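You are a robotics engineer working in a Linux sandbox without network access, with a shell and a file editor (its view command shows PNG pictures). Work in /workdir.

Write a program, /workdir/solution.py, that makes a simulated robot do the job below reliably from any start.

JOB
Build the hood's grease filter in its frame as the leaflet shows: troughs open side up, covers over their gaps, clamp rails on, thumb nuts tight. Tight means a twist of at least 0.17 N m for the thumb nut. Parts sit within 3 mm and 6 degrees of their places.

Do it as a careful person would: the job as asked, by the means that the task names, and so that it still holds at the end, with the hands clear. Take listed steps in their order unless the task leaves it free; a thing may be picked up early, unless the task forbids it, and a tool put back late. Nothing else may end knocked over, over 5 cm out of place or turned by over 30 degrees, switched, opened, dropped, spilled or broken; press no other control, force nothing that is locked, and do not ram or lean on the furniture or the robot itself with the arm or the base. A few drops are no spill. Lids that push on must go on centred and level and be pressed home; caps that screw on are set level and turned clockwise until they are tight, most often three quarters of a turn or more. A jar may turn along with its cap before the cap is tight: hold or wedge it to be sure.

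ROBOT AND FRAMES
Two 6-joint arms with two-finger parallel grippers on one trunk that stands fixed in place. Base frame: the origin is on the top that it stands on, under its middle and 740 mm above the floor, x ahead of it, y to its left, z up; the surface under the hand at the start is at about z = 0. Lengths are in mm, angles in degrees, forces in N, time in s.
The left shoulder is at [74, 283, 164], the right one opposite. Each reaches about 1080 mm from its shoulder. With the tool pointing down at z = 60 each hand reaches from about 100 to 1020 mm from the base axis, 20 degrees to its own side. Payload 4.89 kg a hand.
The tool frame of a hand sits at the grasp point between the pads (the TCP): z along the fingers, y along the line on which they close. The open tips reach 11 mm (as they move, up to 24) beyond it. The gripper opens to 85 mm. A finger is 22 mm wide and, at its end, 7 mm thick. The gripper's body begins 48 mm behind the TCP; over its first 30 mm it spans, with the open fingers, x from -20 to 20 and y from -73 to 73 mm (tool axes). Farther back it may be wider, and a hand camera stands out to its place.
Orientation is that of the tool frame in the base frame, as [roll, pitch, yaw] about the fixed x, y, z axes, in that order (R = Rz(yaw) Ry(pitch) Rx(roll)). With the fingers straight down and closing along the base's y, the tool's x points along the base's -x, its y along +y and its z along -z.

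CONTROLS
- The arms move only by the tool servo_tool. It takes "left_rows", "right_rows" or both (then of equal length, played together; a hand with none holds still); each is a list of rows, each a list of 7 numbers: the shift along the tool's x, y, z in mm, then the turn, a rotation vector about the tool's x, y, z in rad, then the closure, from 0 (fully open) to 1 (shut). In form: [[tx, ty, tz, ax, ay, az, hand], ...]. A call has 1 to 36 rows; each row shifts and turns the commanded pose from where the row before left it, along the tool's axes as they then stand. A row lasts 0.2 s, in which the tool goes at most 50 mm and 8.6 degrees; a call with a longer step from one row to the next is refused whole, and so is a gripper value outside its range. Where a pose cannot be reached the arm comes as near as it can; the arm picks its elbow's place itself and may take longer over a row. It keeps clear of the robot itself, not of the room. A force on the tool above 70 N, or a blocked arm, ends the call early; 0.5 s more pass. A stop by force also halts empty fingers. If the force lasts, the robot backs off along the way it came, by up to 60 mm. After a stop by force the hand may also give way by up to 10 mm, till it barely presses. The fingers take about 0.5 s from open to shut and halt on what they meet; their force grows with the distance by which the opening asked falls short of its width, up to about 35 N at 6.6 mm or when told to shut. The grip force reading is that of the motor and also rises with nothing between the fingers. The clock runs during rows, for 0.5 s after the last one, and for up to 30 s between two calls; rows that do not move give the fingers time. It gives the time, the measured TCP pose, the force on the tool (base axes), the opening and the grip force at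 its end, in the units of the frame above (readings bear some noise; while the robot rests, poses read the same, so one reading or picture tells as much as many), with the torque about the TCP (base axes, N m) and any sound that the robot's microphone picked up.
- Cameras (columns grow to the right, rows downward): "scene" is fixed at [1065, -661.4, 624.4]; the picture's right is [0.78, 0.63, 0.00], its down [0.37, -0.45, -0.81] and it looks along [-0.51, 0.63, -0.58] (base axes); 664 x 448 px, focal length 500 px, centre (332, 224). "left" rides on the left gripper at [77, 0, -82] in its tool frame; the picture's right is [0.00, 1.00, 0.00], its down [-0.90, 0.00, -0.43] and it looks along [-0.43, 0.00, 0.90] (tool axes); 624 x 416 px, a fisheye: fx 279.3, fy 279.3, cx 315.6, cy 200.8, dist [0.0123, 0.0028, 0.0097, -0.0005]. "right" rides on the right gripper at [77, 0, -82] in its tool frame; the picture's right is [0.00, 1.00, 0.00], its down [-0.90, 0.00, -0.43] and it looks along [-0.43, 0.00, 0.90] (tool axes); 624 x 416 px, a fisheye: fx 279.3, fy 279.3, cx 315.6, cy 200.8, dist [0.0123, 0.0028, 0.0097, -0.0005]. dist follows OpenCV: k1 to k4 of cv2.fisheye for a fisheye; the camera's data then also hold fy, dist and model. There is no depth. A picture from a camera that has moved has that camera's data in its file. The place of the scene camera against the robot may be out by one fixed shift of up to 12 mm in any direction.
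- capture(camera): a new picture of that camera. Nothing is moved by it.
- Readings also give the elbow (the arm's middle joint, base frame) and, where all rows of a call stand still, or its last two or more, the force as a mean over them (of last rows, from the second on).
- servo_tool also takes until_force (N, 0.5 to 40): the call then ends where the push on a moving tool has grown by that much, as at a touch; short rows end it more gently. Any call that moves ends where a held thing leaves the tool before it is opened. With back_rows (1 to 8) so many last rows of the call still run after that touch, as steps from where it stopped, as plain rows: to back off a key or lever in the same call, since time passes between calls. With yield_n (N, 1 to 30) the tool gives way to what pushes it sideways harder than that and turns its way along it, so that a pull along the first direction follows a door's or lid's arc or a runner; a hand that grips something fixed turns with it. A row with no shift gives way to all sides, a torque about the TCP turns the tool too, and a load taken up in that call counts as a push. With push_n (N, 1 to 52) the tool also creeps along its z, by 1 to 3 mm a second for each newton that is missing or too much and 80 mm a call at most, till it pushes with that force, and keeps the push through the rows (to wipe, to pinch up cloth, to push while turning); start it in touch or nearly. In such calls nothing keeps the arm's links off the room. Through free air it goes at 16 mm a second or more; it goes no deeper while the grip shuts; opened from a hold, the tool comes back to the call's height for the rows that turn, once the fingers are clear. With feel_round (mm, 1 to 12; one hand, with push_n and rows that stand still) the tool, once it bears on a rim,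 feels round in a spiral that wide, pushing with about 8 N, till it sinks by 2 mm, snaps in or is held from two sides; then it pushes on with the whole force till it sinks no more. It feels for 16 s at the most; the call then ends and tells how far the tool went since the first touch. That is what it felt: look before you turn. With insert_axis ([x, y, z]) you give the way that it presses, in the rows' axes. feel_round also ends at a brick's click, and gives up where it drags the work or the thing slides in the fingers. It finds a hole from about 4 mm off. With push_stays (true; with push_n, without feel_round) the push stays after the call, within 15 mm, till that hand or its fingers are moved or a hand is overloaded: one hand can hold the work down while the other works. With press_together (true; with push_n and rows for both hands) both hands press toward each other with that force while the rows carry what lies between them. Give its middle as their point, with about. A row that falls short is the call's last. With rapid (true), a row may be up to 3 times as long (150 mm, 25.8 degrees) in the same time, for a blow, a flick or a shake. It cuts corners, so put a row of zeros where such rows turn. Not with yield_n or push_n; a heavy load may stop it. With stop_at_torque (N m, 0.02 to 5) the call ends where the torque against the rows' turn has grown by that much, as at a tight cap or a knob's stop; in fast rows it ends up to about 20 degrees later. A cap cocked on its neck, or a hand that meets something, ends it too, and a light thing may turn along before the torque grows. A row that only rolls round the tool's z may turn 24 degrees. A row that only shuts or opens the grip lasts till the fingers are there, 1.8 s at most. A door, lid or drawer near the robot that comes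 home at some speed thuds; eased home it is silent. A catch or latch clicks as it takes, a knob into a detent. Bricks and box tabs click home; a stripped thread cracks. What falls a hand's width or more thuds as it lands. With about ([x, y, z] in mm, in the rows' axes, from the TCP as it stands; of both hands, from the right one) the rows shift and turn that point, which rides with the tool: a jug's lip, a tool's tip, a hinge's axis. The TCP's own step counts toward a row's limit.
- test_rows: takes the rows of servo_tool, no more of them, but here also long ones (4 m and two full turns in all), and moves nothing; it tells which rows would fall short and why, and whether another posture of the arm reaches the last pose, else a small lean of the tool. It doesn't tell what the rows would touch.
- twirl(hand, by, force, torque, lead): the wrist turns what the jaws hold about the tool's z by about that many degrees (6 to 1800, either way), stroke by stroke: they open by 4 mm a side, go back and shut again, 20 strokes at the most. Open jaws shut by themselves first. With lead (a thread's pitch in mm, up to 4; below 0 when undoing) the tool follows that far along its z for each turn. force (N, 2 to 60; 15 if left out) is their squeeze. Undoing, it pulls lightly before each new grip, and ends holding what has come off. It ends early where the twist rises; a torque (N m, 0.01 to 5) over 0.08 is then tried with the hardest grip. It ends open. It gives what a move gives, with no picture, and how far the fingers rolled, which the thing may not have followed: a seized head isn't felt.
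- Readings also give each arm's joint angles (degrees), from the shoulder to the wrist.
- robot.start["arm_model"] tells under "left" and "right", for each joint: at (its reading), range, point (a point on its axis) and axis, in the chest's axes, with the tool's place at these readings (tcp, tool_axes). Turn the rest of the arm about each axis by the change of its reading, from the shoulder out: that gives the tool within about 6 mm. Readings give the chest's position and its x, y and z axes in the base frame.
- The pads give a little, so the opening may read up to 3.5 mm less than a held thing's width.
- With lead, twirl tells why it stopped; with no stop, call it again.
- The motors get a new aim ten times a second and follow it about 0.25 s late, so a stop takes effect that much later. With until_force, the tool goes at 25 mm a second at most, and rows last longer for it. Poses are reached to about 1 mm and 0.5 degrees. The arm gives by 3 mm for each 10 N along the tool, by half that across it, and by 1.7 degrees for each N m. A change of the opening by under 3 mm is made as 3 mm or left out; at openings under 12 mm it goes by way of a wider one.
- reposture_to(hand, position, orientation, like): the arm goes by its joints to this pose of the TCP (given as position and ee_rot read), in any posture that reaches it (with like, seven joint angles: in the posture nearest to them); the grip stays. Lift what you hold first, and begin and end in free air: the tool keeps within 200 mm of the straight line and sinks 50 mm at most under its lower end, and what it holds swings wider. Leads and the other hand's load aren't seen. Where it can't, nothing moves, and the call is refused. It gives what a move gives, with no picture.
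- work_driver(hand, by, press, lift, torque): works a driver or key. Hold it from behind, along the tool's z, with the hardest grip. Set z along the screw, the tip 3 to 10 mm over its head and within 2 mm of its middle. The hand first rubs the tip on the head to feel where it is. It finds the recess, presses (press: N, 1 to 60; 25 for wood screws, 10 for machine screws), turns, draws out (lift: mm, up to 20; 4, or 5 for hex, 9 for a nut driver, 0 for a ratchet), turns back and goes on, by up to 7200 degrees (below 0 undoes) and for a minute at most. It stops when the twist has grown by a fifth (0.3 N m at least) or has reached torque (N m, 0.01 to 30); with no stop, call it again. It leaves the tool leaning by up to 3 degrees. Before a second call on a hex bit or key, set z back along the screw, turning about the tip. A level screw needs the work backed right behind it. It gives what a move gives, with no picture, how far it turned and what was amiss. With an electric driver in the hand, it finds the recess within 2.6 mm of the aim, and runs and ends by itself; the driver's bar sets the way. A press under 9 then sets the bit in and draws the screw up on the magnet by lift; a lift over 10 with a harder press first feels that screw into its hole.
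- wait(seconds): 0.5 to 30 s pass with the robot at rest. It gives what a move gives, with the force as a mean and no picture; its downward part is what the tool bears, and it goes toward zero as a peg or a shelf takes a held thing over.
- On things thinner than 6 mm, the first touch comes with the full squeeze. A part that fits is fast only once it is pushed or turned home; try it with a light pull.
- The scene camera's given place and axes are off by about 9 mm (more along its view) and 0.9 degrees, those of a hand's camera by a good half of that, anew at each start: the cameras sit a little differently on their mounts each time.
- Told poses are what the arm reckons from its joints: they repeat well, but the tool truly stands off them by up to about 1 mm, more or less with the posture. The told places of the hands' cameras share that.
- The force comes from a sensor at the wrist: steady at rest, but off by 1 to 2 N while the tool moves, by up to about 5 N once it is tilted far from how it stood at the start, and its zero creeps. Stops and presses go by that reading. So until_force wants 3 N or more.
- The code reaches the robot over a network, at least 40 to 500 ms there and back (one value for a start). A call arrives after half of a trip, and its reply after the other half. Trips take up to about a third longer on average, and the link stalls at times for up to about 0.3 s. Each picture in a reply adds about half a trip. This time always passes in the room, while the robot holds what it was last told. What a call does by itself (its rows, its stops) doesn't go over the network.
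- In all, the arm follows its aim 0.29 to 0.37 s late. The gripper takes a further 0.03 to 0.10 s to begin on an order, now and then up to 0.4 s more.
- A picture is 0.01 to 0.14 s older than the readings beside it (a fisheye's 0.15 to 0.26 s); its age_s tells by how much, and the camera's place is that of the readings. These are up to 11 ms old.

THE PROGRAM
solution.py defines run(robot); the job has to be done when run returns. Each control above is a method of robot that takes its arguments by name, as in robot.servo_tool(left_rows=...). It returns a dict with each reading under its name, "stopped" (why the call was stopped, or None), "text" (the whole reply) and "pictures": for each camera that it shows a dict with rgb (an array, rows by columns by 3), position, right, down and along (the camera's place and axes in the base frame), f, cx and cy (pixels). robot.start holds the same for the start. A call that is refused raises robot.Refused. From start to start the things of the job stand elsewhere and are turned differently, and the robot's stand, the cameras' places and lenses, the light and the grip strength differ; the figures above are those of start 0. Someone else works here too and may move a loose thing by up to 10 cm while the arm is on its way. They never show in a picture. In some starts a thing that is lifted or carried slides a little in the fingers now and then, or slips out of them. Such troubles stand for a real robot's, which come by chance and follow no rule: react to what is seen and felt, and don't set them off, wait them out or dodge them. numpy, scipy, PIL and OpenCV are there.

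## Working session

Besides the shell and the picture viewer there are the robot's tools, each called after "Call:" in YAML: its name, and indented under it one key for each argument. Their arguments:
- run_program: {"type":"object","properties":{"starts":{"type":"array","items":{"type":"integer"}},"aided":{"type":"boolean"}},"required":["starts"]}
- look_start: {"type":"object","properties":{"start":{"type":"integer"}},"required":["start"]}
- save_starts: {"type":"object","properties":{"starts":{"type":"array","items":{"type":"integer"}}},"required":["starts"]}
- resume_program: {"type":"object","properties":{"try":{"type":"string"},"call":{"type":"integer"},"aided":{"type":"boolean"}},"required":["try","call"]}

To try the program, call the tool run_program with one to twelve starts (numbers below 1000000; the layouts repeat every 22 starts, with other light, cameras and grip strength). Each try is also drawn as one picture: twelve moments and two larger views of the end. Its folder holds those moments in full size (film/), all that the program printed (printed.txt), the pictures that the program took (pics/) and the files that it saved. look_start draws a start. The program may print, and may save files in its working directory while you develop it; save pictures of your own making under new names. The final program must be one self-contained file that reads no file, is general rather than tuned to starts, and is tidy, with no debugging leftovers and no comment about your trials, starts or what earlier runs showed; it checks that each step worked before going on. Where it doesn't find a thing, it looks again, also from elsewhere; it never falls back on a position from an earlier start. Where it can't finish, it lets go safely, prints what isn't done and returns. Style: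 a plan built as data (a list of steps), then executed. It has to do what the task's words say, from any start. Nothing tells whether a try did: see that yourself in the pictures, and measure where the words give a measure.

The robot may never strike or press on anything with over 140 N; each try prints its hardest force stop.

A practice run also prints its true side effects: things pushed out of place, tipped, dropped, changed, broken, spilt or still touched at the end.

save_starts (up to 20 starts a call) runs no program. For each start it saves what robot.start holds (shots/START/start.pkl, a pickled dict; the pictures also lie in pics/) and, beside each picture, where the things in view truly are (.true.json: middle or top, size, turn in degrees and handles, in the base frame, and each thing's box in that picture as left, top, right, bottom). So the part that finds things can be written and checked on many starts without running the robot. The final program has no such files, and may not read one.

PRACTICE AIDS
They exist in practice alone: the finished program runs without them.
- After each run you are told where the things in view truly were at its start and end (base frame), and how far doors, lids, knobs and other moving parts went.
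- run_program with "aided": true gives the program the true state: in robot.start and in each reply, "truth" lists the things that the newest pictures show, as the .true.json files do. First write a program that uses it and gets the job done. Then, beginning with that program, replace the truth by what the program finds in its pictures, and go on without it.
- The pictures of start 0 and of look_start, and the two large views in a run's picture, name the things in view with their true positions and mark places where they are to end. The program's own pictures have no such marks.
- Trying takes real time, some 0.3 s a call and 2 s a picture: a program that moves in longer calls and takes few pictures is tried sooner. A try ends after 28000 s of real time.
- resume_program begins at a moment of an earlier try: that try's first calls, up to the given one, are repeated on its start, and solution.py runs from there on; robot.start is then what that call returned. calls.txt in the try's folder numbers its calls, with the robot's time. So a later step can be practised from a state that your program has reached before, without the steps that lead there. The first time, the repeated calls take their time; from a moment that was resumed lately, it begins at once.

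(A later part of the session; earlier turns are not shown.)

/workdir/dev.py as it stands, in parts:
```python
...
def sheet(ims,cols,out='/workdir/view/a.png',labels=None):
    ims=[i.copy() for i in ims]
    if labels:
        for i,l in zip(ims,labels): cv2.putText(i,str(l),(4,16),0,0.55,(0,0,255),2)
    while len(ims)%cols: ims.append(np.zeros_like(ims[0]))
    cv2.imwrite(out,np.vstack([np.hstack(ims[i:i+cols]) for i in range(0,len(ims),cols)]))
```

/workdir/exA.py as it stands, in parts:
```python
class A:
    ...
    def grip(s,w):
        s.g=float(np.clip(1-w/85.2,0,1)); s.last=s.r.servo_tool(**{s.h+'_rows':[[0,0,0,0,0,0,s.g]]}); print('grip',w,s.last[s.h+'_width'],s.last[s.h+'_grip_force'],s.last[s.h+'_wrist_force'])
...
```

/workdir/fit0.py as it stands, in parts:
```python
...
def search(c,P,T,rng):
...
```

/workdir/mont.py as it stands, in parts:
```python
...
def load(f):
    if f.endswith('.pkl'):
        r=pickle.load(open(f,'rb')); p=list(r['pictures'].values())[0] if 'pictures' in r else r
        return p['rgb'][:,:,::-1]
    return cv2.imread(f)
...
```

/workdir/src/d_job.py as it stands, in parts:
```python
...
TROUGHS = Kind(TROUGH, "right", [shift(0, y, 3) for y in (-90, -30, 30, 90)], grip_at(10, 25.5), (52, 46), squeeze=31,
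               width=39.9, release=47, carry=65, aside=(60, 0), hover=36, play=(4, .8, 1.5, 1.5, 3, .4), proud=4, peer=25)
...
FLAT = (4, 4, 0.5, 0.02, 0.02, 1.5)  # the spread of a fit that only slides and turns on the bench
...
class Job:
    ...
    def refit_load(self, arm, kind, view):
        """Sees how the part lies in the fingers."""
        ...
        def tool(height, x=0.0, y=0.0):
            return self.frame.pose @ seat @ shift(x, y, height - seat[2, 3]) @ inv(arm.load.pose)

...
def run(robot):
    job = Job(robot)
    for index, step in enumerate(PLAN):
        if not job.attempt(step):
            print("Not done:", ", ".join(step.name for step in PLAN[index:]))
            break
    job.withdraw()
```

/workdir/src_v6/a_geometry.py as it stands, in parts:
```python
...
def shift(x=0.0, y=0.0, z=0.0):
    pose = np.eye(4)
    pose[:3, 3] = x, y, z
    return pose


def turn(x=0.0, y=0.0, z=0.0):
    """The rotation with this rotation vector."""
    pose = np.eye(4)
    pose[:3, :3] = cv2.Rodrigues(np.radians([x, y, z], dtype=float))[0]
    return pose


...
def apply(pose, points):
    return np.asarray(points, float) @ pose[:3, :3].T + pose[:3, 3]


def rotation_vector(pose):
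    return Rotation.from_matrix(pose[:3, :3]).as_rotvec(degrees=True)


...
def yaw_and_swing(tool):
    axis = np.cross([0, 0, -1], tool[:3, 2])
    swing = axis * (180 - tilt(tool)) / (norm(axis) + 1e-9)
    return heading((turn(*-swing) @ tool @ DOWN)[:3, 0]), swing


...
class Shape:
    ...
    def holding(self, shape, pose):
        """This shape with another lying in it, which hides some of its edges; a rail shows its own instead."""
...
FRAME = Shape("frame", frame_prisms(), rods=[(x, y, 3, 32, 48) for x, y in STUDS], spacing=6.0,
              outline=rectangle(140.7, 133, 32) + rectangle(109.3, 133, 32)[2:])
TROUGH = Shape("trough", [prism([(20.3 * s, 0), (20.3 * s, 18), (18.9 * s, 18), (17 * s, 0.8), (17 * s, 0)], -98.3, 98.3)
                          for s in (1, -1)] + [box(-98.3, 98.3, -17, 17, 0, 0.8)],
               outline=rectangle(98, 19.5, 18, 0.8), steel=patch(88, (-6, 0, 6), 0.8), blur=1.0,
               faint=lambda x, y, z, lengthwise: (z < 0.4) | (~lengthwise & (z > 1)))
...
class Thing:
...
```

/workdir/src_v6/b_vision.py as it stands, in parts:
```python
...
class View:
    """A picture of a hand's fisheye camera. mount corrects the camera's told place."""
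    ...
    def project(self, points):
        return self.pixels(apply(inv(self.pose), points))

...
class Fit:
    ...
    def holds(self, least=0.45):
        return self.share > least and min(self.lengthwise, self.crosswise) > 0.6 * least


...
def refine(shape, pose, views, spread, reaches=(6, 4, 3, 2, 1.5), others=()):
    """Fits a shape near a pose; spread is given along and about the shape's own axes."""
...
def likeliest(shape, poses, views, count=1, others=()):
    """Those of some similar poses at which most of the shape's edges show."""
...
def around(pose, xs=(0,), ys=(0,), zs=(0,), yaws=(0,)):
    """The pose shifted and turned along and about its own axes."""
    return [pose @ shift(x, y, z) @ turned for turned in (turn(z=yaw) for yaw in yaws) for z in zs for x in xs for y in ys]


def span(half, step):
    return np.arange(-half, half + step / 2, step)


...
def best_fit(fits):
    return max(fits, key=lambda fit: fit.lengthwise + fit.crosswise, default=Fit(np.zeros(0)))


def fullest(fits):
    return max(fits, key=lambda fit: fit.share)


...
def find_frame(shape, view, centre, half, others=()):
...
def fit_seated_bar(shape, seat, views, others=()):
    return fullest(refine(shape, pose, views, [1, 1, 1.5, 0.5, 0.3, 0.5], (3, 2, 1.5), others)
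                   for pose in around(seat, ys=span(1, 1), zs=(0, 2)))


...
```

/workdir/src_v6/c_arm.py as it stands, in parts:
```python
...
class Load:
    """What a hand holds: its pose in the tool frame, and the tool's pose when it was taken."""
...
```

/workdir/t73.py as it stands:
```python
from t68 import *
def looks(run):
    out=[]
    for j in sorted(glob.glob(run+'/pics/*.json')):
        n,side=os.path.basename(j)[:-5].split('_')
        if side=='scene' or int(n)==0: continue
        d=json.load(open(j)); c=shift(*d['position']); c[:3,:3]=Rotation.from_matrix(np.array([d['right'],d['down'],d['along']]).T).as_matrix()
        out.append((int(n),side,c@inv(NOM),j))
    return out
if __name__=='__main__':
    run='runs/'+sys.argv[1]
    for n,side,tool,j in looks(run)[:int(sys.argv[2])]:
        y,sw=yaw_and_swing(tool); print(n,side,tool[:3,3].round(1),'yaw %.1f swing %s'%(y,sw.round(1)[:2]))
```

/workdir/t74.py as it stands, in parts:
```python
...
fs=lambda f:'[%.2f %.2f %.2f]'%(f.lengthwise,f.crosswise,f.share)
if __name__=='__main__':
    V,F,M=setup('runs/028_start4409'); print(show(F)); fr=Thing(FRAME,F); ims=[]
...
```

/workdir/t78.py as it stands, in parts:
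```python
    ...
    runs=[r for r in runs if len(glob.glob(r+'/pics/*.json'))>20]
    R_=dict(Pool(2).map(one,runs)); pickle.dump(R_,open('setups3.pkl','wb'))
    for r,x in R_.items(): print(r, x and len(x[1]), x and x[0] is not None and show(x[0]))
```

```bash
cd /workdir; cat > t79.py <<'E'
from t74 import *
from multiprocessing import Pool
SET=pickle.load(open('setups3.pkl','rb'))
def viewer(run):
    F,M,S=SET[run]; D={l[0]:l for l in looks(run)}
    def V(n,w=52):
        l=D[n]; v=View(pic(l[3]),M[l[1]],l[2],w); v.rgb=pic(l[3])['rgb']; v.tool=l[2]; return v
    return V,F,D
def peers(run):
    """the leaning looks at troughs in the frame: n, frame pose, seat y, earlier seats"""
    V,F,D=viewer(run); out=[]; done=[]; lastframe=None
    for n,l in D.items():
        y,sw=yaw_and_swing(l[2])
        if norm(l[2][:3,3]-[470,40,345])<5 and n>SET[run][2]['right'][0][-1]: lastframe=n
        if 22<norm(sw)<28 and 90<l[2][2,3]<110:
            v=V(n); mid=(l[2]@inv(TROUGHS.grip)@shift(z=-75))[:3,3]
            def fit(F):
                loc=apply(inv(F),mid); sy=min((-90,-30,30,90),key=lambda s:abs(s-loc[1]))
                if norm(loc[:2]-[0,sy])>15: return None
                sh=FRAME
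                for yy in done:
                    if yy!=sy: sh=sh.holding(TROUGH,shift(0,yy,3))
                o=[Thing(TROUGH,F@shift(0,sy,3))]
                near = likeliest(sh, around(F, span(8, 2), span(8, 2), yaws=span(2, 1)), [v], 2, o)
                ff = best_fit(refine(sh, pose, [v], FLAT, (4, 3, 2, 1.5), o) for pose in near)
                return (ff.pose,sy) if ff.holds(0.5) else None
            r=fit(F)
            if r is None and lastframe:
                p=find_frame(FRAME,V(lastframe,85),(480,40),200)
                if p is not None:
                    if p[:3,0]@F[:3,0]<0: p=p@turn(z=180)
                    r=fit(p)
            if r is None: continue
            F=r[0]; out.append((n,F,r[1],[d for d in done if d!=r[1]]))
            if r[1] not in done: done.append(r[1])
    return out
def one(run):
    cv2.setNumThreads(1); return run,peers(run)
if __name__=='__main__':
    R_=dict(Pool(2).map(one,[r for r in SET if SET[r]])); pickle.dump(R_,open('peers.pkl','wb'))
    print({r[5:]:len(x) for r,x in R_.items()})
E
time python3 t79.py
```

```text
{'011_start88': 0, '011_start91': 0, '011_start94': 0, '011_start97': 0, '013_start115': 5, '013_start118': 5, '013_start121': 4, '013_start122': 5, '013_start125': 5, '013_start131': 5, '015_start1100': 4, '015_start1103': 4, '015_start1105': 4, '015_start1106': 4, '015_start1109': 4, '015_start1110': 4, '015_start1111': 4, '015_start1112': 4, '015_start1114': 4, '015_start1116': 4, '015_start1118': 4, '015_start1119': 4, '017_start1101': 4, '017_start1102': 4, '017_start1104': 4, '017_start1107': 4, '017_start1108': 4, '017_start1113': 4, '017_start1115': 4, '017_start1117': 4, '017_start1120': 4, '017_start1121': 4, '017_start1125': 4, '017_start1141': 4, '021_start2201': 4, '021_start2202': 4,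 '021_start2204': 4, '021_start2207': 4, '021_start2209': 4, '021_start2211': 4, '021_start2213': 4, '021_start2214': 4, '021_start2216': 4, '021_start2217': 4, '021_start2220': 4, '021_start2221': 4, '027_start3300': 4, '027_start3303': 4, '027_start3305': 4, '027_start3306': 4, '027_start3307': 4, '027_start3308': 4, '027_start3310': 4, '027_start3312': 4, '027_start3315': 4, '027_start3316': 4, '027_start3318': 4, '027_start3319': 4, '028_start4401': 4, '028_start4402': 4, '028_start4404': 4, '028_start4405': 4, '028_start4408': 4, '028_start4409': 2, '028_start4411': 4, '028_start4413': 4, '028_start4414': 4, '028_start4417': 4, '028_start4420': 4, '028_start4421': 4}
real	0m25.733s
user	0m44.151s
sys	0m1.296s
```

```bash
cd /workdir; cat > t80.py <<'E'
from t79 import *
P=pickle.load(open('peers.pkl','rb'))
def case(run,item,V):
    n,F,sy,done=item; sh=FRAME
    for yy in done: sh=sh.holding(TROUGH,shift(0,yy,3))
    return V(n),Thing(sh,F),F@shift(0,sy,3)
def one(run):
    cv2.setNumThreads(1); V,_,D=viewer(run); out=[]
    for item in P[run]:
        v,fr,seat=case(run,item,V)
        d=fit_seated_bar(TROUGH,seat,[v],[fr]); L=[]
        for e in (1,-1):
            L.append(fullest(refine(TROUGH,seat@shift(2*e,y,z)@turn(y=-2.1*e),[v],[1, 1, 1.5, 0.5, 0.3, 0.5], (3, 2, 1.5),[fr]) for y in (-1,0,1) for z in (3.5,5.5)))
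        free=fullest(refine(TROUGH,seat@shift(0,y,z)@turn(y=p),[v],[.01, 1, 3, 0.5, 3, 0.5], (3, 2, 1.5,1.5),[fr]) for y in (0,) for z,p in ((1,0),(4.5,2),(4.5,-2)))
        q=inv(seat)@free.pose
        out.append((run[5:],item[0],d.lengthwise,d.crosswise,d.share,(inv(seat)@d.pose)[2,3],max(l.share for l in L),max(l.crosswise for l in L),free.share,q[2,3],rotation_vector(q)[1]))
    return out
if __name__=='__main__':
    R_=sum(Pool(2).map(one,[r for r in P if P[r]]),[]); pickle.dump(R_,open('o80.pkl','wb'))
    print(len(R_))
    f=lambda r:print('%s %4d down %.2f %.2f %.2f z %.1f | ledge %.2f cw %.2f | free %.2f z %.1f pitch %.1f'%r)
    for key,name in ((lambda r:r[3],'crosswise'),(lambda r:r[4]-r[6],'share diff'),(lambda r:-abs(r[10]),'pitch'),(lambda r:-r[9],'z')):
        print(name); [f(r) for r in sorted(R_,key=key)[:16]]
E
time python3 t80.py
```

```text
267
crosswise
013_start122   81 down 0.60 0.21 0.57 z 2.2 | ledge 0.61 cw 0.48 | free 0.81 z 9.6 pitch 6.8
013_start118   81 down 0.71 0.35 0.68 z 2.4 | ledge 0.70 cw 0.45 | free 0.86 z 10.1 pitch 5.6
027_start3312   54 down 0.82 0.38 0.79 z 0.7 | ledge 0.89 cw 0.75 | free 0.86 z 3.5 pitch -1.5
013_start115   79 down 0.63 0.50 0.62 z 2.6 | ledge 0.70 cw 0.50 | free 0.72 z 7.2 pitch 2.9
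013_start121   83 down 0.67 0.50 0.65 z 2.0 | ledge 0.68 cw 0.50 | free 0.80 z 9.4 pitch 4.2
013_start125   82 down 0.52 0.50 0.51 z 2.5 | ledge 0.57 cw 0.52 | free 0.53 z 5.8 pitch 1.6
028_start4404   98 down 0.91 0.53 0.88 z 2.2 | ledge 0.94 cw 0.59 | free 0.90 z 4.0 pitch -1.4
013_start131   85 down 0.61 0.56 0.61 z 2.5 | ledge 0.60 cw 0.52 | free 0.83 z 11.0 pitch 5.3
027_start3306  120 down 0.92 0.56 0.89 z 0.4 | ledge 0.90 cw 0.00 | free 0.88 z 0.4 pitch 0.7
021_start2204   86 down 0.91 0.59 0.88 z 0.9 | ledge 0.84 cw 0.26 | free 0.88 z 1.8 pitch -0.0
015_start1103  110 down 0.84 0.65 0.83 z 0.9 | ledge 0.79 cw 0.44 | free 0.83 z 1.4 pitch 0.0
021_start2204   54 down 0.89 0.74 0.88 z 1.8 | ledge 0.85 cw 0.00 | free 0.87 z 1.6 pitch -0.0
027_start3319   56 down 0.95 0.74 0.93 z 0.8 | ledge 0.89 cw 0.00 | free 0.93 z 1.4 pitch 0.2
013_start125  171 down 0.81 0.76 0.80 z 0.9 | ledge 0.76 cw 0.00 | free 0.81 z 1.4 pitch 0.1
027_start3306   93 down 0.91 0.76 0.89 z 1.4 | ledge 0.86 cw 0.41 | free 0.89 z 1.0 pitch 0.2
015_start1103   51 down 0.85 0.79 0.85 z 1.8 | ledge 0.82 cw 0.70 | free 0.82 z 1.4 pitch -0.1
share diff
027_start3312   54 down 0.82 0.38 0.79 z 0.7 | ledge 0.89 cw 0.75 | free 0.86 z 3.5 pitch -1.5
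013_start115   79 down 0.63 0.50 0.62 z 2.6 | ledge 0.70 cw 0.50 | free 0.72 z 7.2 pitch 2.9
028_start4404   98 down 0.91 0.53 0.88 z 2.2 | ledge 0.94 cw 0.59 | free 0.90 z 4.0 pitch -1.4
013_start125   82 down 0.52 0.50 0.51 z 2.5 | ledge 0.57 cw 0.52 | free 0.53 z 5.8 pitch 1.6
017_start1125   99 down 0.75 0.91 0.76 z 2.0 | ledge 0.81 cw 0.91 | free 0.80 z 5.2 pitch -2.1
013_start122   81 down 0.60 0.21 0.57 z 2.2 | ledge 0.61 cw 0.48 | free 0.81 z 9.6 pitch 6.8
013_start121   83 down 0.67 0.50 0.65 z 2.0 | ledge 0.68 cw 0.50 | free 0.80 z 9.4 pitch 4.2
027_start3303  141 down 0.78 0.91 0.79 z 1.0 | ledge 0.81 cw 0.68 | free 0.82 z 4.9 pitch -2.3
027_start3315   54 down 0.80 0.94 0.81 z 1.2 | ledge 0.83 cw 0.00 | free 0.81 z 1.6 pitch 0.0
013_start118   81 down 0.71 0.35 0.68 z 2.4 | ledge 0.70 cw 0.45 | free 0.86 z 10.1 pitch 5.6
027_start3306  120 down 0.92 0.56 0.89 z 0.4 | ledge 0.90 cw 0.00 | free 0.88 z 0.4 pitch 0.7
021_start2214  143 down 0.85 1.00 0.86 z 1.9 | ledge 0.87 cw 0.00 | free 0.86 z 1.9 pitch 0.2
013_start122   49 down 0.85 0.91 0.86 z 1.8 | ledge 0.87 cw 0.00 | free 0.87 z 2.1 pitch -0.3
028_start4408  138 down 0.86 1.00 0.88 z 1.2 | ledge 0.88 cw 0.00 | free 0.87 z 1.6 pitch -0.0
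017_start1125   74 down 0.83 0.79 0.83 z 2.6 | ledge 0.84 cw 0.97 | free 0.85 z 6.0 pitch -2.0
015_start1106  140 down 0.81 0.79 0.81 z 1.3 | ledge 0.81 cw 0.79 | free 0.82 z 4.0 pitch 2.5
pitch
013_start122   81 down 0.60 0.21 0.57 z 2.2 | ledge 0.61 cw 0.48 | free 0.81 z 9.6 pitch 6.8
013_start118   81 down 0.71 0.35 0.68 z 2.4 | ledge 0.70 cw 0.45 | free 0.86 z 10.1 pitch 5.6
013_start131   85 down 0.61 0.56 0.61 z 2.5 | ledge 0.60 cw 0.52 | free 0.83 z 11.0 pitch 5.3
013_start121   83 down 0.67 0.50 0.65 z 2.0 | ledge 0.68 cw 0.50 | free 0.80 z 9.4 pitch 4.2
013_start115   79 down 0.63 0.50 0.62 z 2.6 | ledge 0.70 cw 0.50 | free 0.72 z 7.2 pitch 2.9
015_start1106  140 down 0.81 0.79 0.81 z 1.3 | ledge 0.81 cw 0.79 | free 0.82 z 4.0 pitch 2.5
027_start3303  141 down 0.78 0.91 0.79 z 1.0 | ledge 0.81 cw 0.68 | free 0.82 z 4.9 pitch -2.3
017_start1125  149 down 0.74 0.85 0.75 z 1.9 | ledge 0.75 cw 0.91 | free 0.76 z 5.0 pitch -2.1
027_start3303   81 down 0.84 0.91 0.84 z 0.9 | ledge 0.83 cw 1.00 | free 0.86 z 5.1 pitch -2.1
017_start1125   99 down 0.75 0.91 0.76 z 2.0 | ledge 0.81 cw 0.91 | free 0.80 z 5.2 pitch -2.1
027_start3303   54 down 0.83 0.82 0.83 z 1.6 | ledge 0.83 cw 0.43 | free 0.84 z 5.0 pitch -2.0
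017_start1125   74 down 0.83 0.79 0.83 z 2.6 | ledge 0.84 cw 0.97 | free 0.85 z 6.0 pitch -2.0
017_start1125   48 down 0.84 0.97 0.85 z 2.3 | ledge 0.85 cw 1.00 | free 0.85 z 5.4 pitch -2.0
021_start2216   50 down 0.82 1.00 0.84 z 1.7 | ledge 0.83 cw 0.94 | free 0.82 z 5.1 pitch 1.9
015_start1114   54 down 0.79 1.00 0.81 z 2.4 | ledge 0.81 cw 1.00 | free 0.81 z 4.7 pitch -1.9
013_start125   82 down 0.52 0.50 0.51 z 2.5 | ledge 0.57 cw 0.52 | free 0.53 z 5.8 pitch 1.6
z
013_start131   85 down 0.61 0.56 0.61 z 2.5 | ledge 0.60 cw 0.52 | free 0.83 z 11.0 pitch 5.3
013_start118   81 down 0.71 0.35 0.68 z 2.4 | ledge 0.70 cw 0.45 | free 0.86 z 10.1 pitch 5.6
013_start122   81 down 0.60 0.21 0.57 z 2.2 | ledge 0.61 cw 0.48 | free 0.81 z 9.6 pitch 6.8
013_start121   83 down 0.67 0.50 0.65 z 2.0 | ledge 0.68 cw 0.50 | free 0.80 z 9.4 pitch 4.2
013_start115   79 down 0.63 0.50 0.62 z 2.6 | ledge 0.70 cw 0.50 | free 0.72 z 7.2 pitch 2.9
017_start1125   74 down 0.83 0.79 0.83 z 2.6 | ledge 0.84 cw 0.97 | free 0.85 z 6.0 pitch -2.0
013_start125   82 down 0.52 0.50 0.51 z 2.5 | ledge 0.57 cw 0.52 | free 0.53 z 5.8 pitch 1.6
017_start1125   48 down 0.84 0.97 0.85 z 2.3 | ledge 0.85 cw 1.00 | free 0.85 z 5.4 pitch -2.0
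017_start1125   99 down 0.75 0.91 0.76 z 2.0 | ledge 0.81 cw 0.91 | free 0.80 z 5.2 pitch -2.1
027_start3303   81 down 0.84 0.91 0.84 z 0.9 | ledge 0.83 cw 1.00 | free 0.86 z 5.1 pitch -2.1
021_start2216   50 down 0.82 1.00 0.84 z 1.7 | ledge 0.83 cw 0.94 | free 0.82 z 5.1 pitch 1.9
017_start1125  149 down 0.74 0.85 0.75 z 1.9 | ledge 0.75 cw 0.91 | free 0.76 z 5.0 pitch -2.1
027_start3303   54 down 0.83 0.82 0.83 z 1.6 | ledge 0.83 cw 0.43 | free 0.84 z 5.0 pitch -2.0
027_start3303  141 down 0.78 0.91 0.79 z 1.0 | ledge 0.81 cw 0.68 | free 0.82 z 4.9 pitch -2.3
015_start1114   54 down 0.79 1.00 0.81 z 2.4 | ledge 0.81 cw 1.00 | free 0.81 z 4.7 pitch -1.9
028_start4404   98 down 0.91 0.53 0.88 z 2.2 | ledge 0.94 cw 0.59 | free 0.90 z 4.0 pitch -1.4
real	0m45.047s
user	1m20.958s
sys	0m0.386s
```

```bash
cd /workdir; cat > t81.py <<'E'
from t80 import *
def ends(v,seat,sc=6):
    out=[]
    for e in (1,-1):
        u=v.project(apply(seat,[[e*98,0,2]]))[0]
        x0,y0=int(u[0])-40,int(u[1])-22
        im=cv2.resize(v.rgb[max(0,y0):y0+44,x0:x0+80,::-1],(80*4,44*4),interpolation=cv2.INTER_CUBIC)
        for p in v.project(apply(seat,[[e*98.3,s*24,0.8] for s in (1,-1)])): cv2.circle(im,(int((p[0]-x0+.5)*4),int((p[1]-y0+.5)*4)),2,(0,0,255),-1)
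        for p in v.project(apply(seat,[[e*99.5,s*26,7] for s in (1,-1)])): cv2.circle(im,(int((p[0]-x0+.5)*4),int((p[1]-y0+.5)*4)),2,(255,0,0),-1)
        out.append((u[1],im))
    return np.vstack([im for _,im in sorted(out,key=lambda a:a[0])])
if __name__=='__main__':
    R_=pickle.load(open('o80.pkl','rb')); ims=[]; labs=[]
    sel=[r for r in sorted(R_,key=lambda r:r[3]) if not r[0].startswith('013')][:9]+[r for r in sorted(R_,key=lambda r:-abs(r[10])) if not r[0].startswith('013')][:6]
    for r in sel:
        run='runs/'+r[0]; V,_,D=viewer(run); item=[i for i in P[run] if i[0]==r[1]][0]
        v,fr,seat=case(run,item,V); ims.append(ends(v,seat)); labs.append('%s %d cw%.2f'%(r[0][9:],r[1],r[3]))
    sheet(ims,5,labels=labs)
E
python3 t81.py
```

```text
(no output)
```

View /workdir/view/a.png

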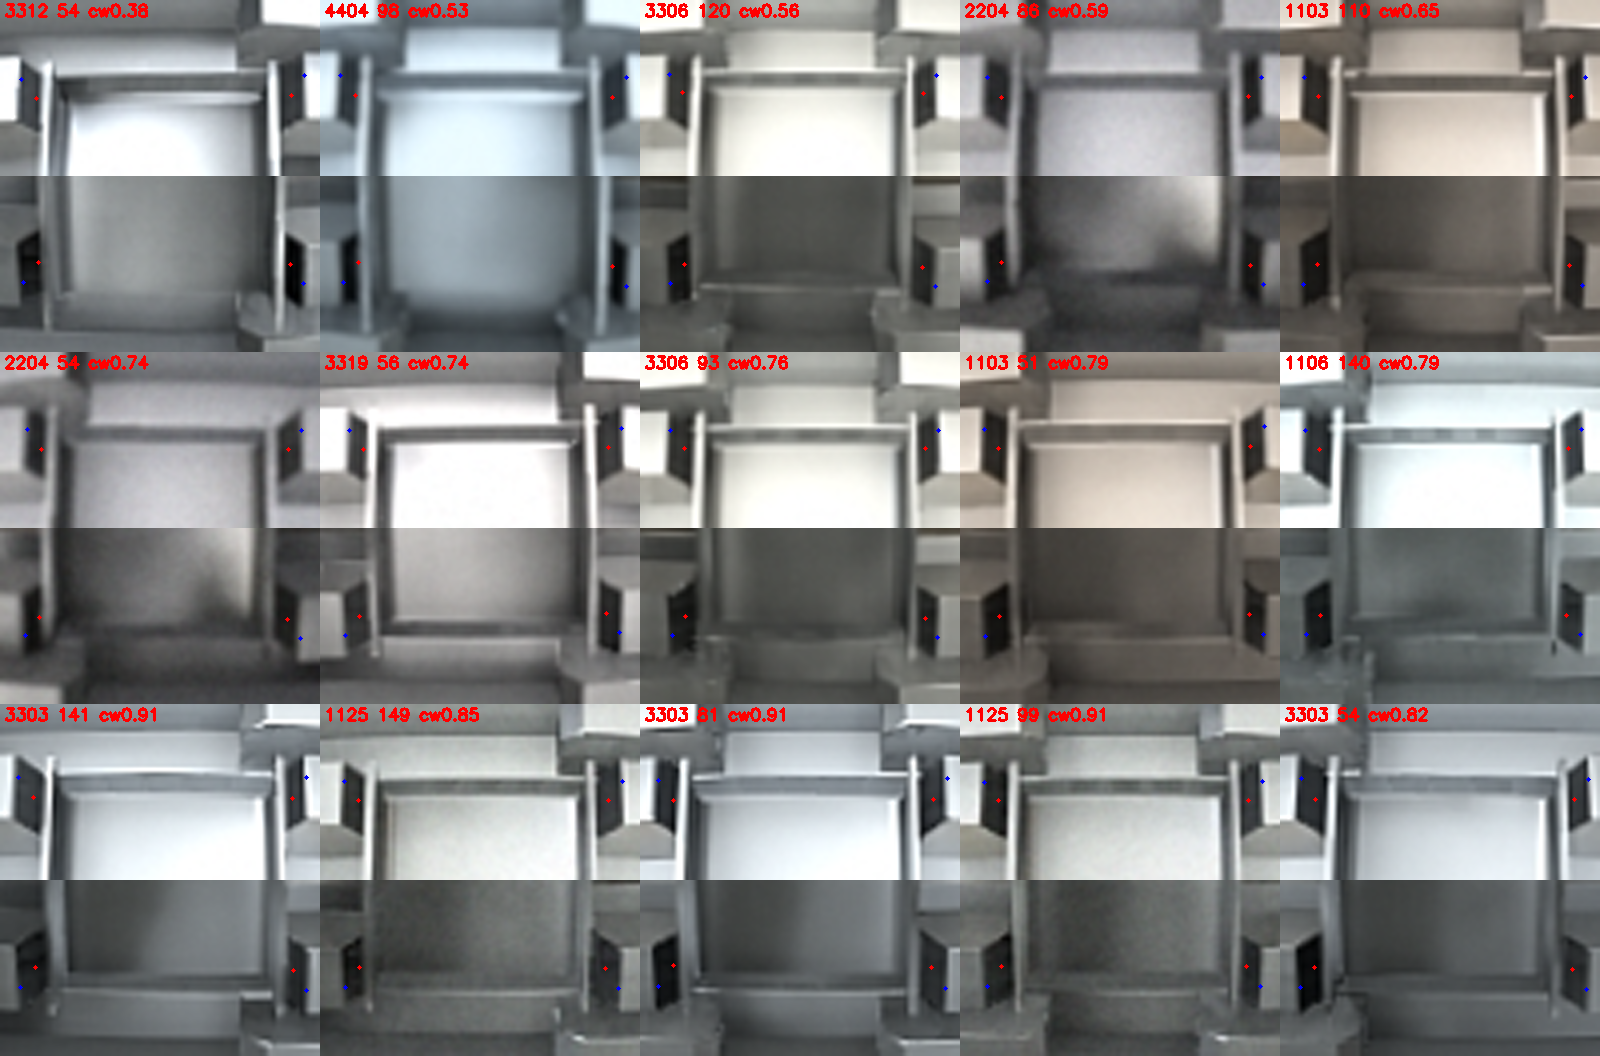

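```bash
cd /workdir; python3 t73.py 027_start3312 16 | tail -9; cat > t82.py <<'E'
from t80 import *
class A: pass
def heldfit(v,load,kind=TROUGHS):
    arm=A(); arm.pose=v.tool; arm.load=Load(kind.shape,load,None,40); arm.held=Thing(kind.shape,v.tool@load)
    Job.refit_load(None,arm,kind,v); return arm.load.pose
rel=lambda q:'%s rot %s'%(q[:3,3].round(1),rotation_vector(q).round(1))
if __name__=='__main__':
  for run,ns in (('runs/028_start4404',(89,56,116,143)),('runs/027_start3312',())):
    V,F,D=viewer(run)
    if not ns: ns=[n for n,l in D.items() if 88<l[2][2,3]<102 and n<150 and norm(yaw_and_swing(l[2])[1])<15]
    for n in ns:
        v=V(n,40); load=inv(TROUGHS.grip); print(run,n,v.tool[:3,3].round(1))
        for i in range(4):
            load=heldfit(v,load); f=refine(TROUGH,v.tool@load,[v],[.01]*6); print('   ',rel(TROUGHS.grip@load),fs(f))
E
python3 t82.py
```

```text
23 right [469.7  40.  344.7] yaw 0.3 swing [ 0.1 -0.6]
25 right [ 509.5 -299.6  300.4] yaw -0.1 swing [-0.6 -0.2]
28 right [ 440.1 -253.7  109. ] yaw 89.8 swing [0.2 0.7]
30 right [ 438.3 -252.8   52.6] yaw 90.3 swing [ 0.2 -0.7]
40 right [590.1 -16.5  89.7] yaw 87.4 swing [-0.6 -0.1]
43 right [591.2  43.5  60.6] yaw 87.3 swing [-0.8  1.1]
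54 right [592.7  87.4  98.7] yaw 87.4 swing [-25.    0.8]
58 right [471.2  40.5 345.5] yaw 0.0 swing [-0.6  0.3]
60 right [ 351.7 -323.4  108.6] yaw -80.0 swing [ 0.6 -0.1]
runs/028_start4404 89 [523.  -59.8  99.1]
    [-0.8  0.  -4.3] rot [ 0.5  1.5 -0.4] [0.84 1.00 0.85]
    [-0.7  0.  -7.2] rot [ 1.1  0.4 -0.3] [0.91 0.88 0.91]
    [-0.6  0.  -7.7] rot [ 1.2  0.5 -0.3] [0.92 0.91 0.92]
    [-0.6  0.1 -7.8] rot [ 1.2  0.6 -0.3] [0.93 0.91 0.93]
runs/028_start4404 56 [582.9 -56.8  90.4]
    [-1.   0.1  0.1] rot [ 1.3  0.8 -0.3] [0.88 0.82 0.88]
    [-1.   0.1  0.1] rot [ 1.5  0.9 -0.3] [0.91 0.82 0.90]
    [-1.   0.1  0.2] rot [ 1.5  0.9 -0.3] [0.92 0.82 0.92]
    [-1.   0.1  0.2] rot [ 1.5  0.9 -0.3] [0.91 0.82 0.90]
runs/028_start4404 116 [452.8  74.7  90.5]
    [ 0.2 -0.5  0.6] rot [-0.7  0.8 -0. ] [0.84 1.00 0.85]
    [ 0.2 -0.6  0.8] rot [-0.7  0.9 -0. ] [0.82 1.00 0.83]
    [ 0.2 -0.6  0.9] rot [-0.7  0.9 -0. ] [0.82 1.00 0.83]
    [ 0.2 -0.6  1. ] rot [-0.7  0.9 -0. ] [0.83 1.00 0.84]
runs/028_start4404 143 [390.5  68.5  93.2]
    [ 0.3 -0.6  0.7] rot [-0.4  0.8  0.2] [0.79 1.00 0.80]
    [ 0.3 -0.6  1. ] rot [-0.4  0.9  0.3] [0.78 1.00 0.79]
    [ 0.3 -0.6  1.1] rot [-0.4  0.9  0.3] [0.78 1.00 0.80]
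    [ 0.3 -0.6  1.1] rot [-0.4  0.9  0.3] [0.78 1.00 0.79]
runs/027_start3312 40 [590.1 -16.5  89.7]
    [ 0.5 -0.   1.4] rot [ 0.2  1.3 -0. ] [0.67 1.00 0.69]
    [ 0.4 -0.1  1.9] rot [ 0.2  1.4 -0. ] [0.66 1.00 0.68]
    [ 0.4 -0.1  2.1] rot [ 0.2  1.4 -0. ] [0.65 1.00 0.67]
    [ 0.4 -0.1  2.2] rot [ 0.2  1.3 -0. ] [0.66 1.00 0.68]
runs/027_start3312 93 [535.7 126.4  88.3]
    [-0.6 -0.9  2. ] rot [-0.4  1.4  0.2] [0.66 1.00 0.68]
    [-0.7 -0.9  2.7] rot [-0.3  1.6  0.2] [0.68 1.00 0.69]
    [-0.7 -0.9  3. ] rot [-0.3  1.6  0.2] [0.68 1.00 0.70]
    [-0.7 -0.9  3.1] rot [-0.2  1.6  0.2] [0.68 1.00 0.70]
runs/027_start3312 123 [475.9 126.5  91.9]
    [ 0.1 -0.9  1.5] rot [-0.7  1.2  0.1] [0.70 1.00 0.72]
    [ 0.1 -1.   2. ] rot [-0.7  1.3  0.1] [0.71 1.00 0.73]
    [ 0.1 -1.   2.3] rot [-0.7  1.4  0.1] [0.72 1.00 0.73]
    [ 0.  -1.   2.3] rot [-0.7  1.4  0.1] [0.73 1.00 0.74]
```

```bash
cd /workdir; grep -h -m3 " set " runs/021_start2201/log.txt; python3 - <<'E'
import glob,re,numpy as np
rows=[]
for f in sorted(glob.glob('/workdir/runs/01[357]_*/log.txt')+glob.glob('/workdir/runs/021_*/log.txt')):
    done=0
    for l in open(f):
        if 'DONE' in l and 'trough' in l: done+=1
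        if done>=4: break
        if re.search(r'\bset\b',l): rows.append((f.split('/')[3][4:],l.strip()))
print(len(rows))
def val(l): return float(re.search(r'set\s+(-?[\d.]+)',l).group(1))
v=np.array([val(l) for _,l in rows]); print(np.percentile(v,[0,5,25,50,75,90,95,99,100]))
for r,l in sorted(rows,key=lambda r:-val(r[1]))[:28]: print(r,l)
print()
for r,l in rows[::12]: print(r,l)
E
sed -n 36,62p runs/027_start3312/calls.txt | tr '\n' ';'; ls runs/027_start3312/pics | head -50 | tr '\n' ' '
```

```text
c35 p13 t66 set -0.55 [0.6, 0.6, 3.0] [0.06, -0.15, -0.03]
c70 p23 t128 set 1.33 [-0.5, 0.6, 0.7] [0.09, -0.03, 0.06]
c96 p29 t166 set 0.48 [-0.9, 0.6, 0.2] [-0.16, -0.09, 0.01]
189
[-1.18000e+00 -3.68000e-01  3.00000e-02  4.30000e-01  1.01000e+00
  4.99400e+00  1.74000e+01  2.62892e+01  3.38300e+01]
start1115 c127 p37 t207 set 33.83 [0.4, -0.2, 0.8] [-0.12, 0.08, 0.03]
start1115 c100 p31 t173 set 26.87 [0.5, 0.5, -0.5] [-0.18, 0.07, 0.03]
start1115 c93 p29 t164 set 26.21 [1.5, -0.1, 0.0] [-0.12, 0.09, -0.02]
start1115 c118 p35 t196 set 26.11 [2.2, -0.8, -0.1] [-0.05, 0.06, -0.04]
start125 c58 p17 t104 set 26.03 [0.4, 0.3, 0.3] [-0.01, 0.07, 0.01]
start2220 c105 p31 t209 set 24.45 [1.1, 0.4, -1.0] [-0.03, 0.15, -0.03]
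start1115 c137 p39 t219 set 23.17 [1.5, 0.0, -0.4] [-0.11, 0.06, 0.05]
start1115 c109 p33 t184 set 21.86 [1.2, 0.7, 1.6] [-0.03, 0.1, 0.11]
start1115 c84 p27 t153 set 21.72 [0.8, 0.1, 0.3] [0.0, 0.09, 0.04]
start125 c80 p21 t135 set 19.64 [0.7, 0.0, -1.0] [-0.02, 0.1, -0.01]
start122 c58 p17 t100 set 14.04 [-0.2, 1.4, 0.5] [-0.15, -0.17, 0.0]
start118 c58 p17 t97 set 12.83 [-0.1, 3.6, -1.6] [-0.06, 0.0, 0.04]
start131 c61 p20 t114 set 12.21 [-0.4, 0.9, 0.8] [-0.26, -0.01, 0.0]
start121 c59 p17 t113 set 11.32 [-0.5, 0.2, 0.9] [0.13, -0.08, 0.03]
start115 c56 p17 t114 set 11.25 [-0.3, 0.1, 0.8] [0.17, -0.15, -0.03]
start2213 c88 p25 t143 set 8.54 [1.9, 0.5, -1.1] [0.03, -0.16, 0.08]
start2220 c90 p27 t187 set 7.17 [1.1, 1.0, -0.9] [-0.16, 0.15, -0.02]
start2220 c140 p39 t268 set 5.93 [0.9, 0.0, -0.6] [0.01, 0.12, -0.02]
start1119 c36 p13 t74 set 5.33 [-0.7, -0.1, 1.7] [-0.06, -0.02, -0.03]
start2220 c96 p29 t196 set 4.91 [0.6, 0.0, 1.7] [0.06, 0.1, 0.01]
start1105 c81 p25 t157 set 4.17 [-0.2, 0.2, -0.7] [-0.04, 0.0, -0.01]
start2202 c62 p19 t114 set 4.12 [0.4, 0.0, -0.2] [-0.01, 0.03, 0.0]
start1101 c132 p39 t252 set 3.25 [-0.2, -0.1, 0.0] [0.11, -0.08, -0.03]
start1110 c84 p25 t141 set 2.98 [-0.7, -0.3, 1.6] [0.03, -0.11, 0.0]
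start1125 c33 p13 t65 set 2.71 [0.6, 0.0, 0.6] [0.01, -0.09, 0.01]
start2202 c38 p13 t75 set 2.66 [0.4, -0.9, 1.0] [0.29, -0.04, -0.02]
start1119 c42 p15 t83 set 2.52 [-0.2, 0.2, 1.5] [0.06, -0.03, 0.05]
start1120 c77 p24 t158 set 2.48 [-0.3, -1.0, 0.9] [0.26, -0.01, 0.03]

start115 c34 p12 t73 set 0.05 [-0.1, 0.5, 0.4] [0.11, 0.0, 0.05]
start121 c82 p21 t149 set -0.73 [0.3, 0.5, 0.0] [-0.11, -0.01, 0.05]
start125 c137 p33 t223 set -0.05 [0.0, 0.3, 1.5] [-0.15, 0.01, -0.05]
start1103 c84 p25 t141 set -0.21 [0.4, 0.2, 0.3] [-0.03, -0.05, 0.01]
start1109 c62 p19 t110 set 0.29 [-0.3, 0.3, 0.3] [0.11, -0.04, 0.02]
start1112 c59 p19 t108 set 0.23 [0.0, 0.6, 0.3] [-0.13, 0.01, 0.0]
start1118 c66 p20 t120 set 0.48 [-0.5, 0.8, 0.0] [-0.03, -0.05, 0.01]
start1102 c38 p13 t67 set -0.43 [-0.2, -0.2, 0.4] [0.1, -0.08, 0.0]
start1108 c38 p13 t72 set 0.27 [0.0, -0.2, 0.9] [0.16, -0.03, -0.01]
start1115 c109 p33 t184 set 21.86 [1.2, 0.7, 1.6] [-0.03, 0.1, 0.11]
start1120 c77 p24 t158 set 2.48 [-0.3, -1.0, 0.9] [0.26, -0.01, 0.03]
start1141 c78 p25 t150 set 1.02 [-0.7, -0.2, 0.9] [0.06, -0.13, 0.04]
start2204 c38 p13 t73 set 0.19 [0.0, -0.5, 1.4] [0.09, -0.01, 0.02]
start2211 c35 p13 t82 set 0.37 [-0.1, -0.4, 0.5] [-0.01, 0.0, -0.01]
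start2214 c112 p31 t214 set -0.07 [0.0, 0.5, 0.7] [0.03, -0.01, 0.04]
start2220 c96 p29 t196 set 4.91 [0.6, 0.0, 1.7] [0.06, 0.1, 0.01]
36 68.8 s servo_tool;37 70.0 s servo_tool;38 72.9 s servo_tool;39 74.0 s servo_tool;40 75.4 s servo_tool;41 76.8 s servo_tool;42 78.6 s servo_tool;43 78.8 s capture;44 81.0 s servo_tool;45 85.0 s servo_tool;46 85.2 s capture;47 88.7 s servo_tool;48 88.8 s capture;49 91.6 s servo_tool;50 91.8 s capture;51 93.1 s servo_tool;52 94.3 s servo_tool;53 95.5 s servo_tool;54 97.4 s servo_tool;55 98.6 s servo_tool;56 100.0 s servo_tool;57 102.2 s servo_tool;58 103.4 s servo_tool;59 107.0 s servo_tool;60 107.1 s capture;61 110.6 s servo_tool;62 110.7 s capture;000_left.json 000_left.png 000_right.json 000_right.png 000_scene.json 000_scene.png 003_left.json 003_left.png 006_left.json 006_left.png 008_left.json 008_left.png 011_left.json 011_left.png 015_right.json 015_right.png 018_right.json 018_right.png 020_right.json 020_right.png 023_right.json 023_right.png 025_right.json 025_right.png 028_right.json 028_right.png 030_right.json 030_right.png 040_right.json 040_right.png 043_right.json 043_right.png 054_right.json 054_right.png 058_right.json 058_right.png 060_right.json 060_right.png 063_right.json 063_right.png 075_right.json 075_right.png 078_right.json 078_right.png 081_right.json 081_right.png 083_right.json 083_right.png 093_right.json 093_right.png 
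```

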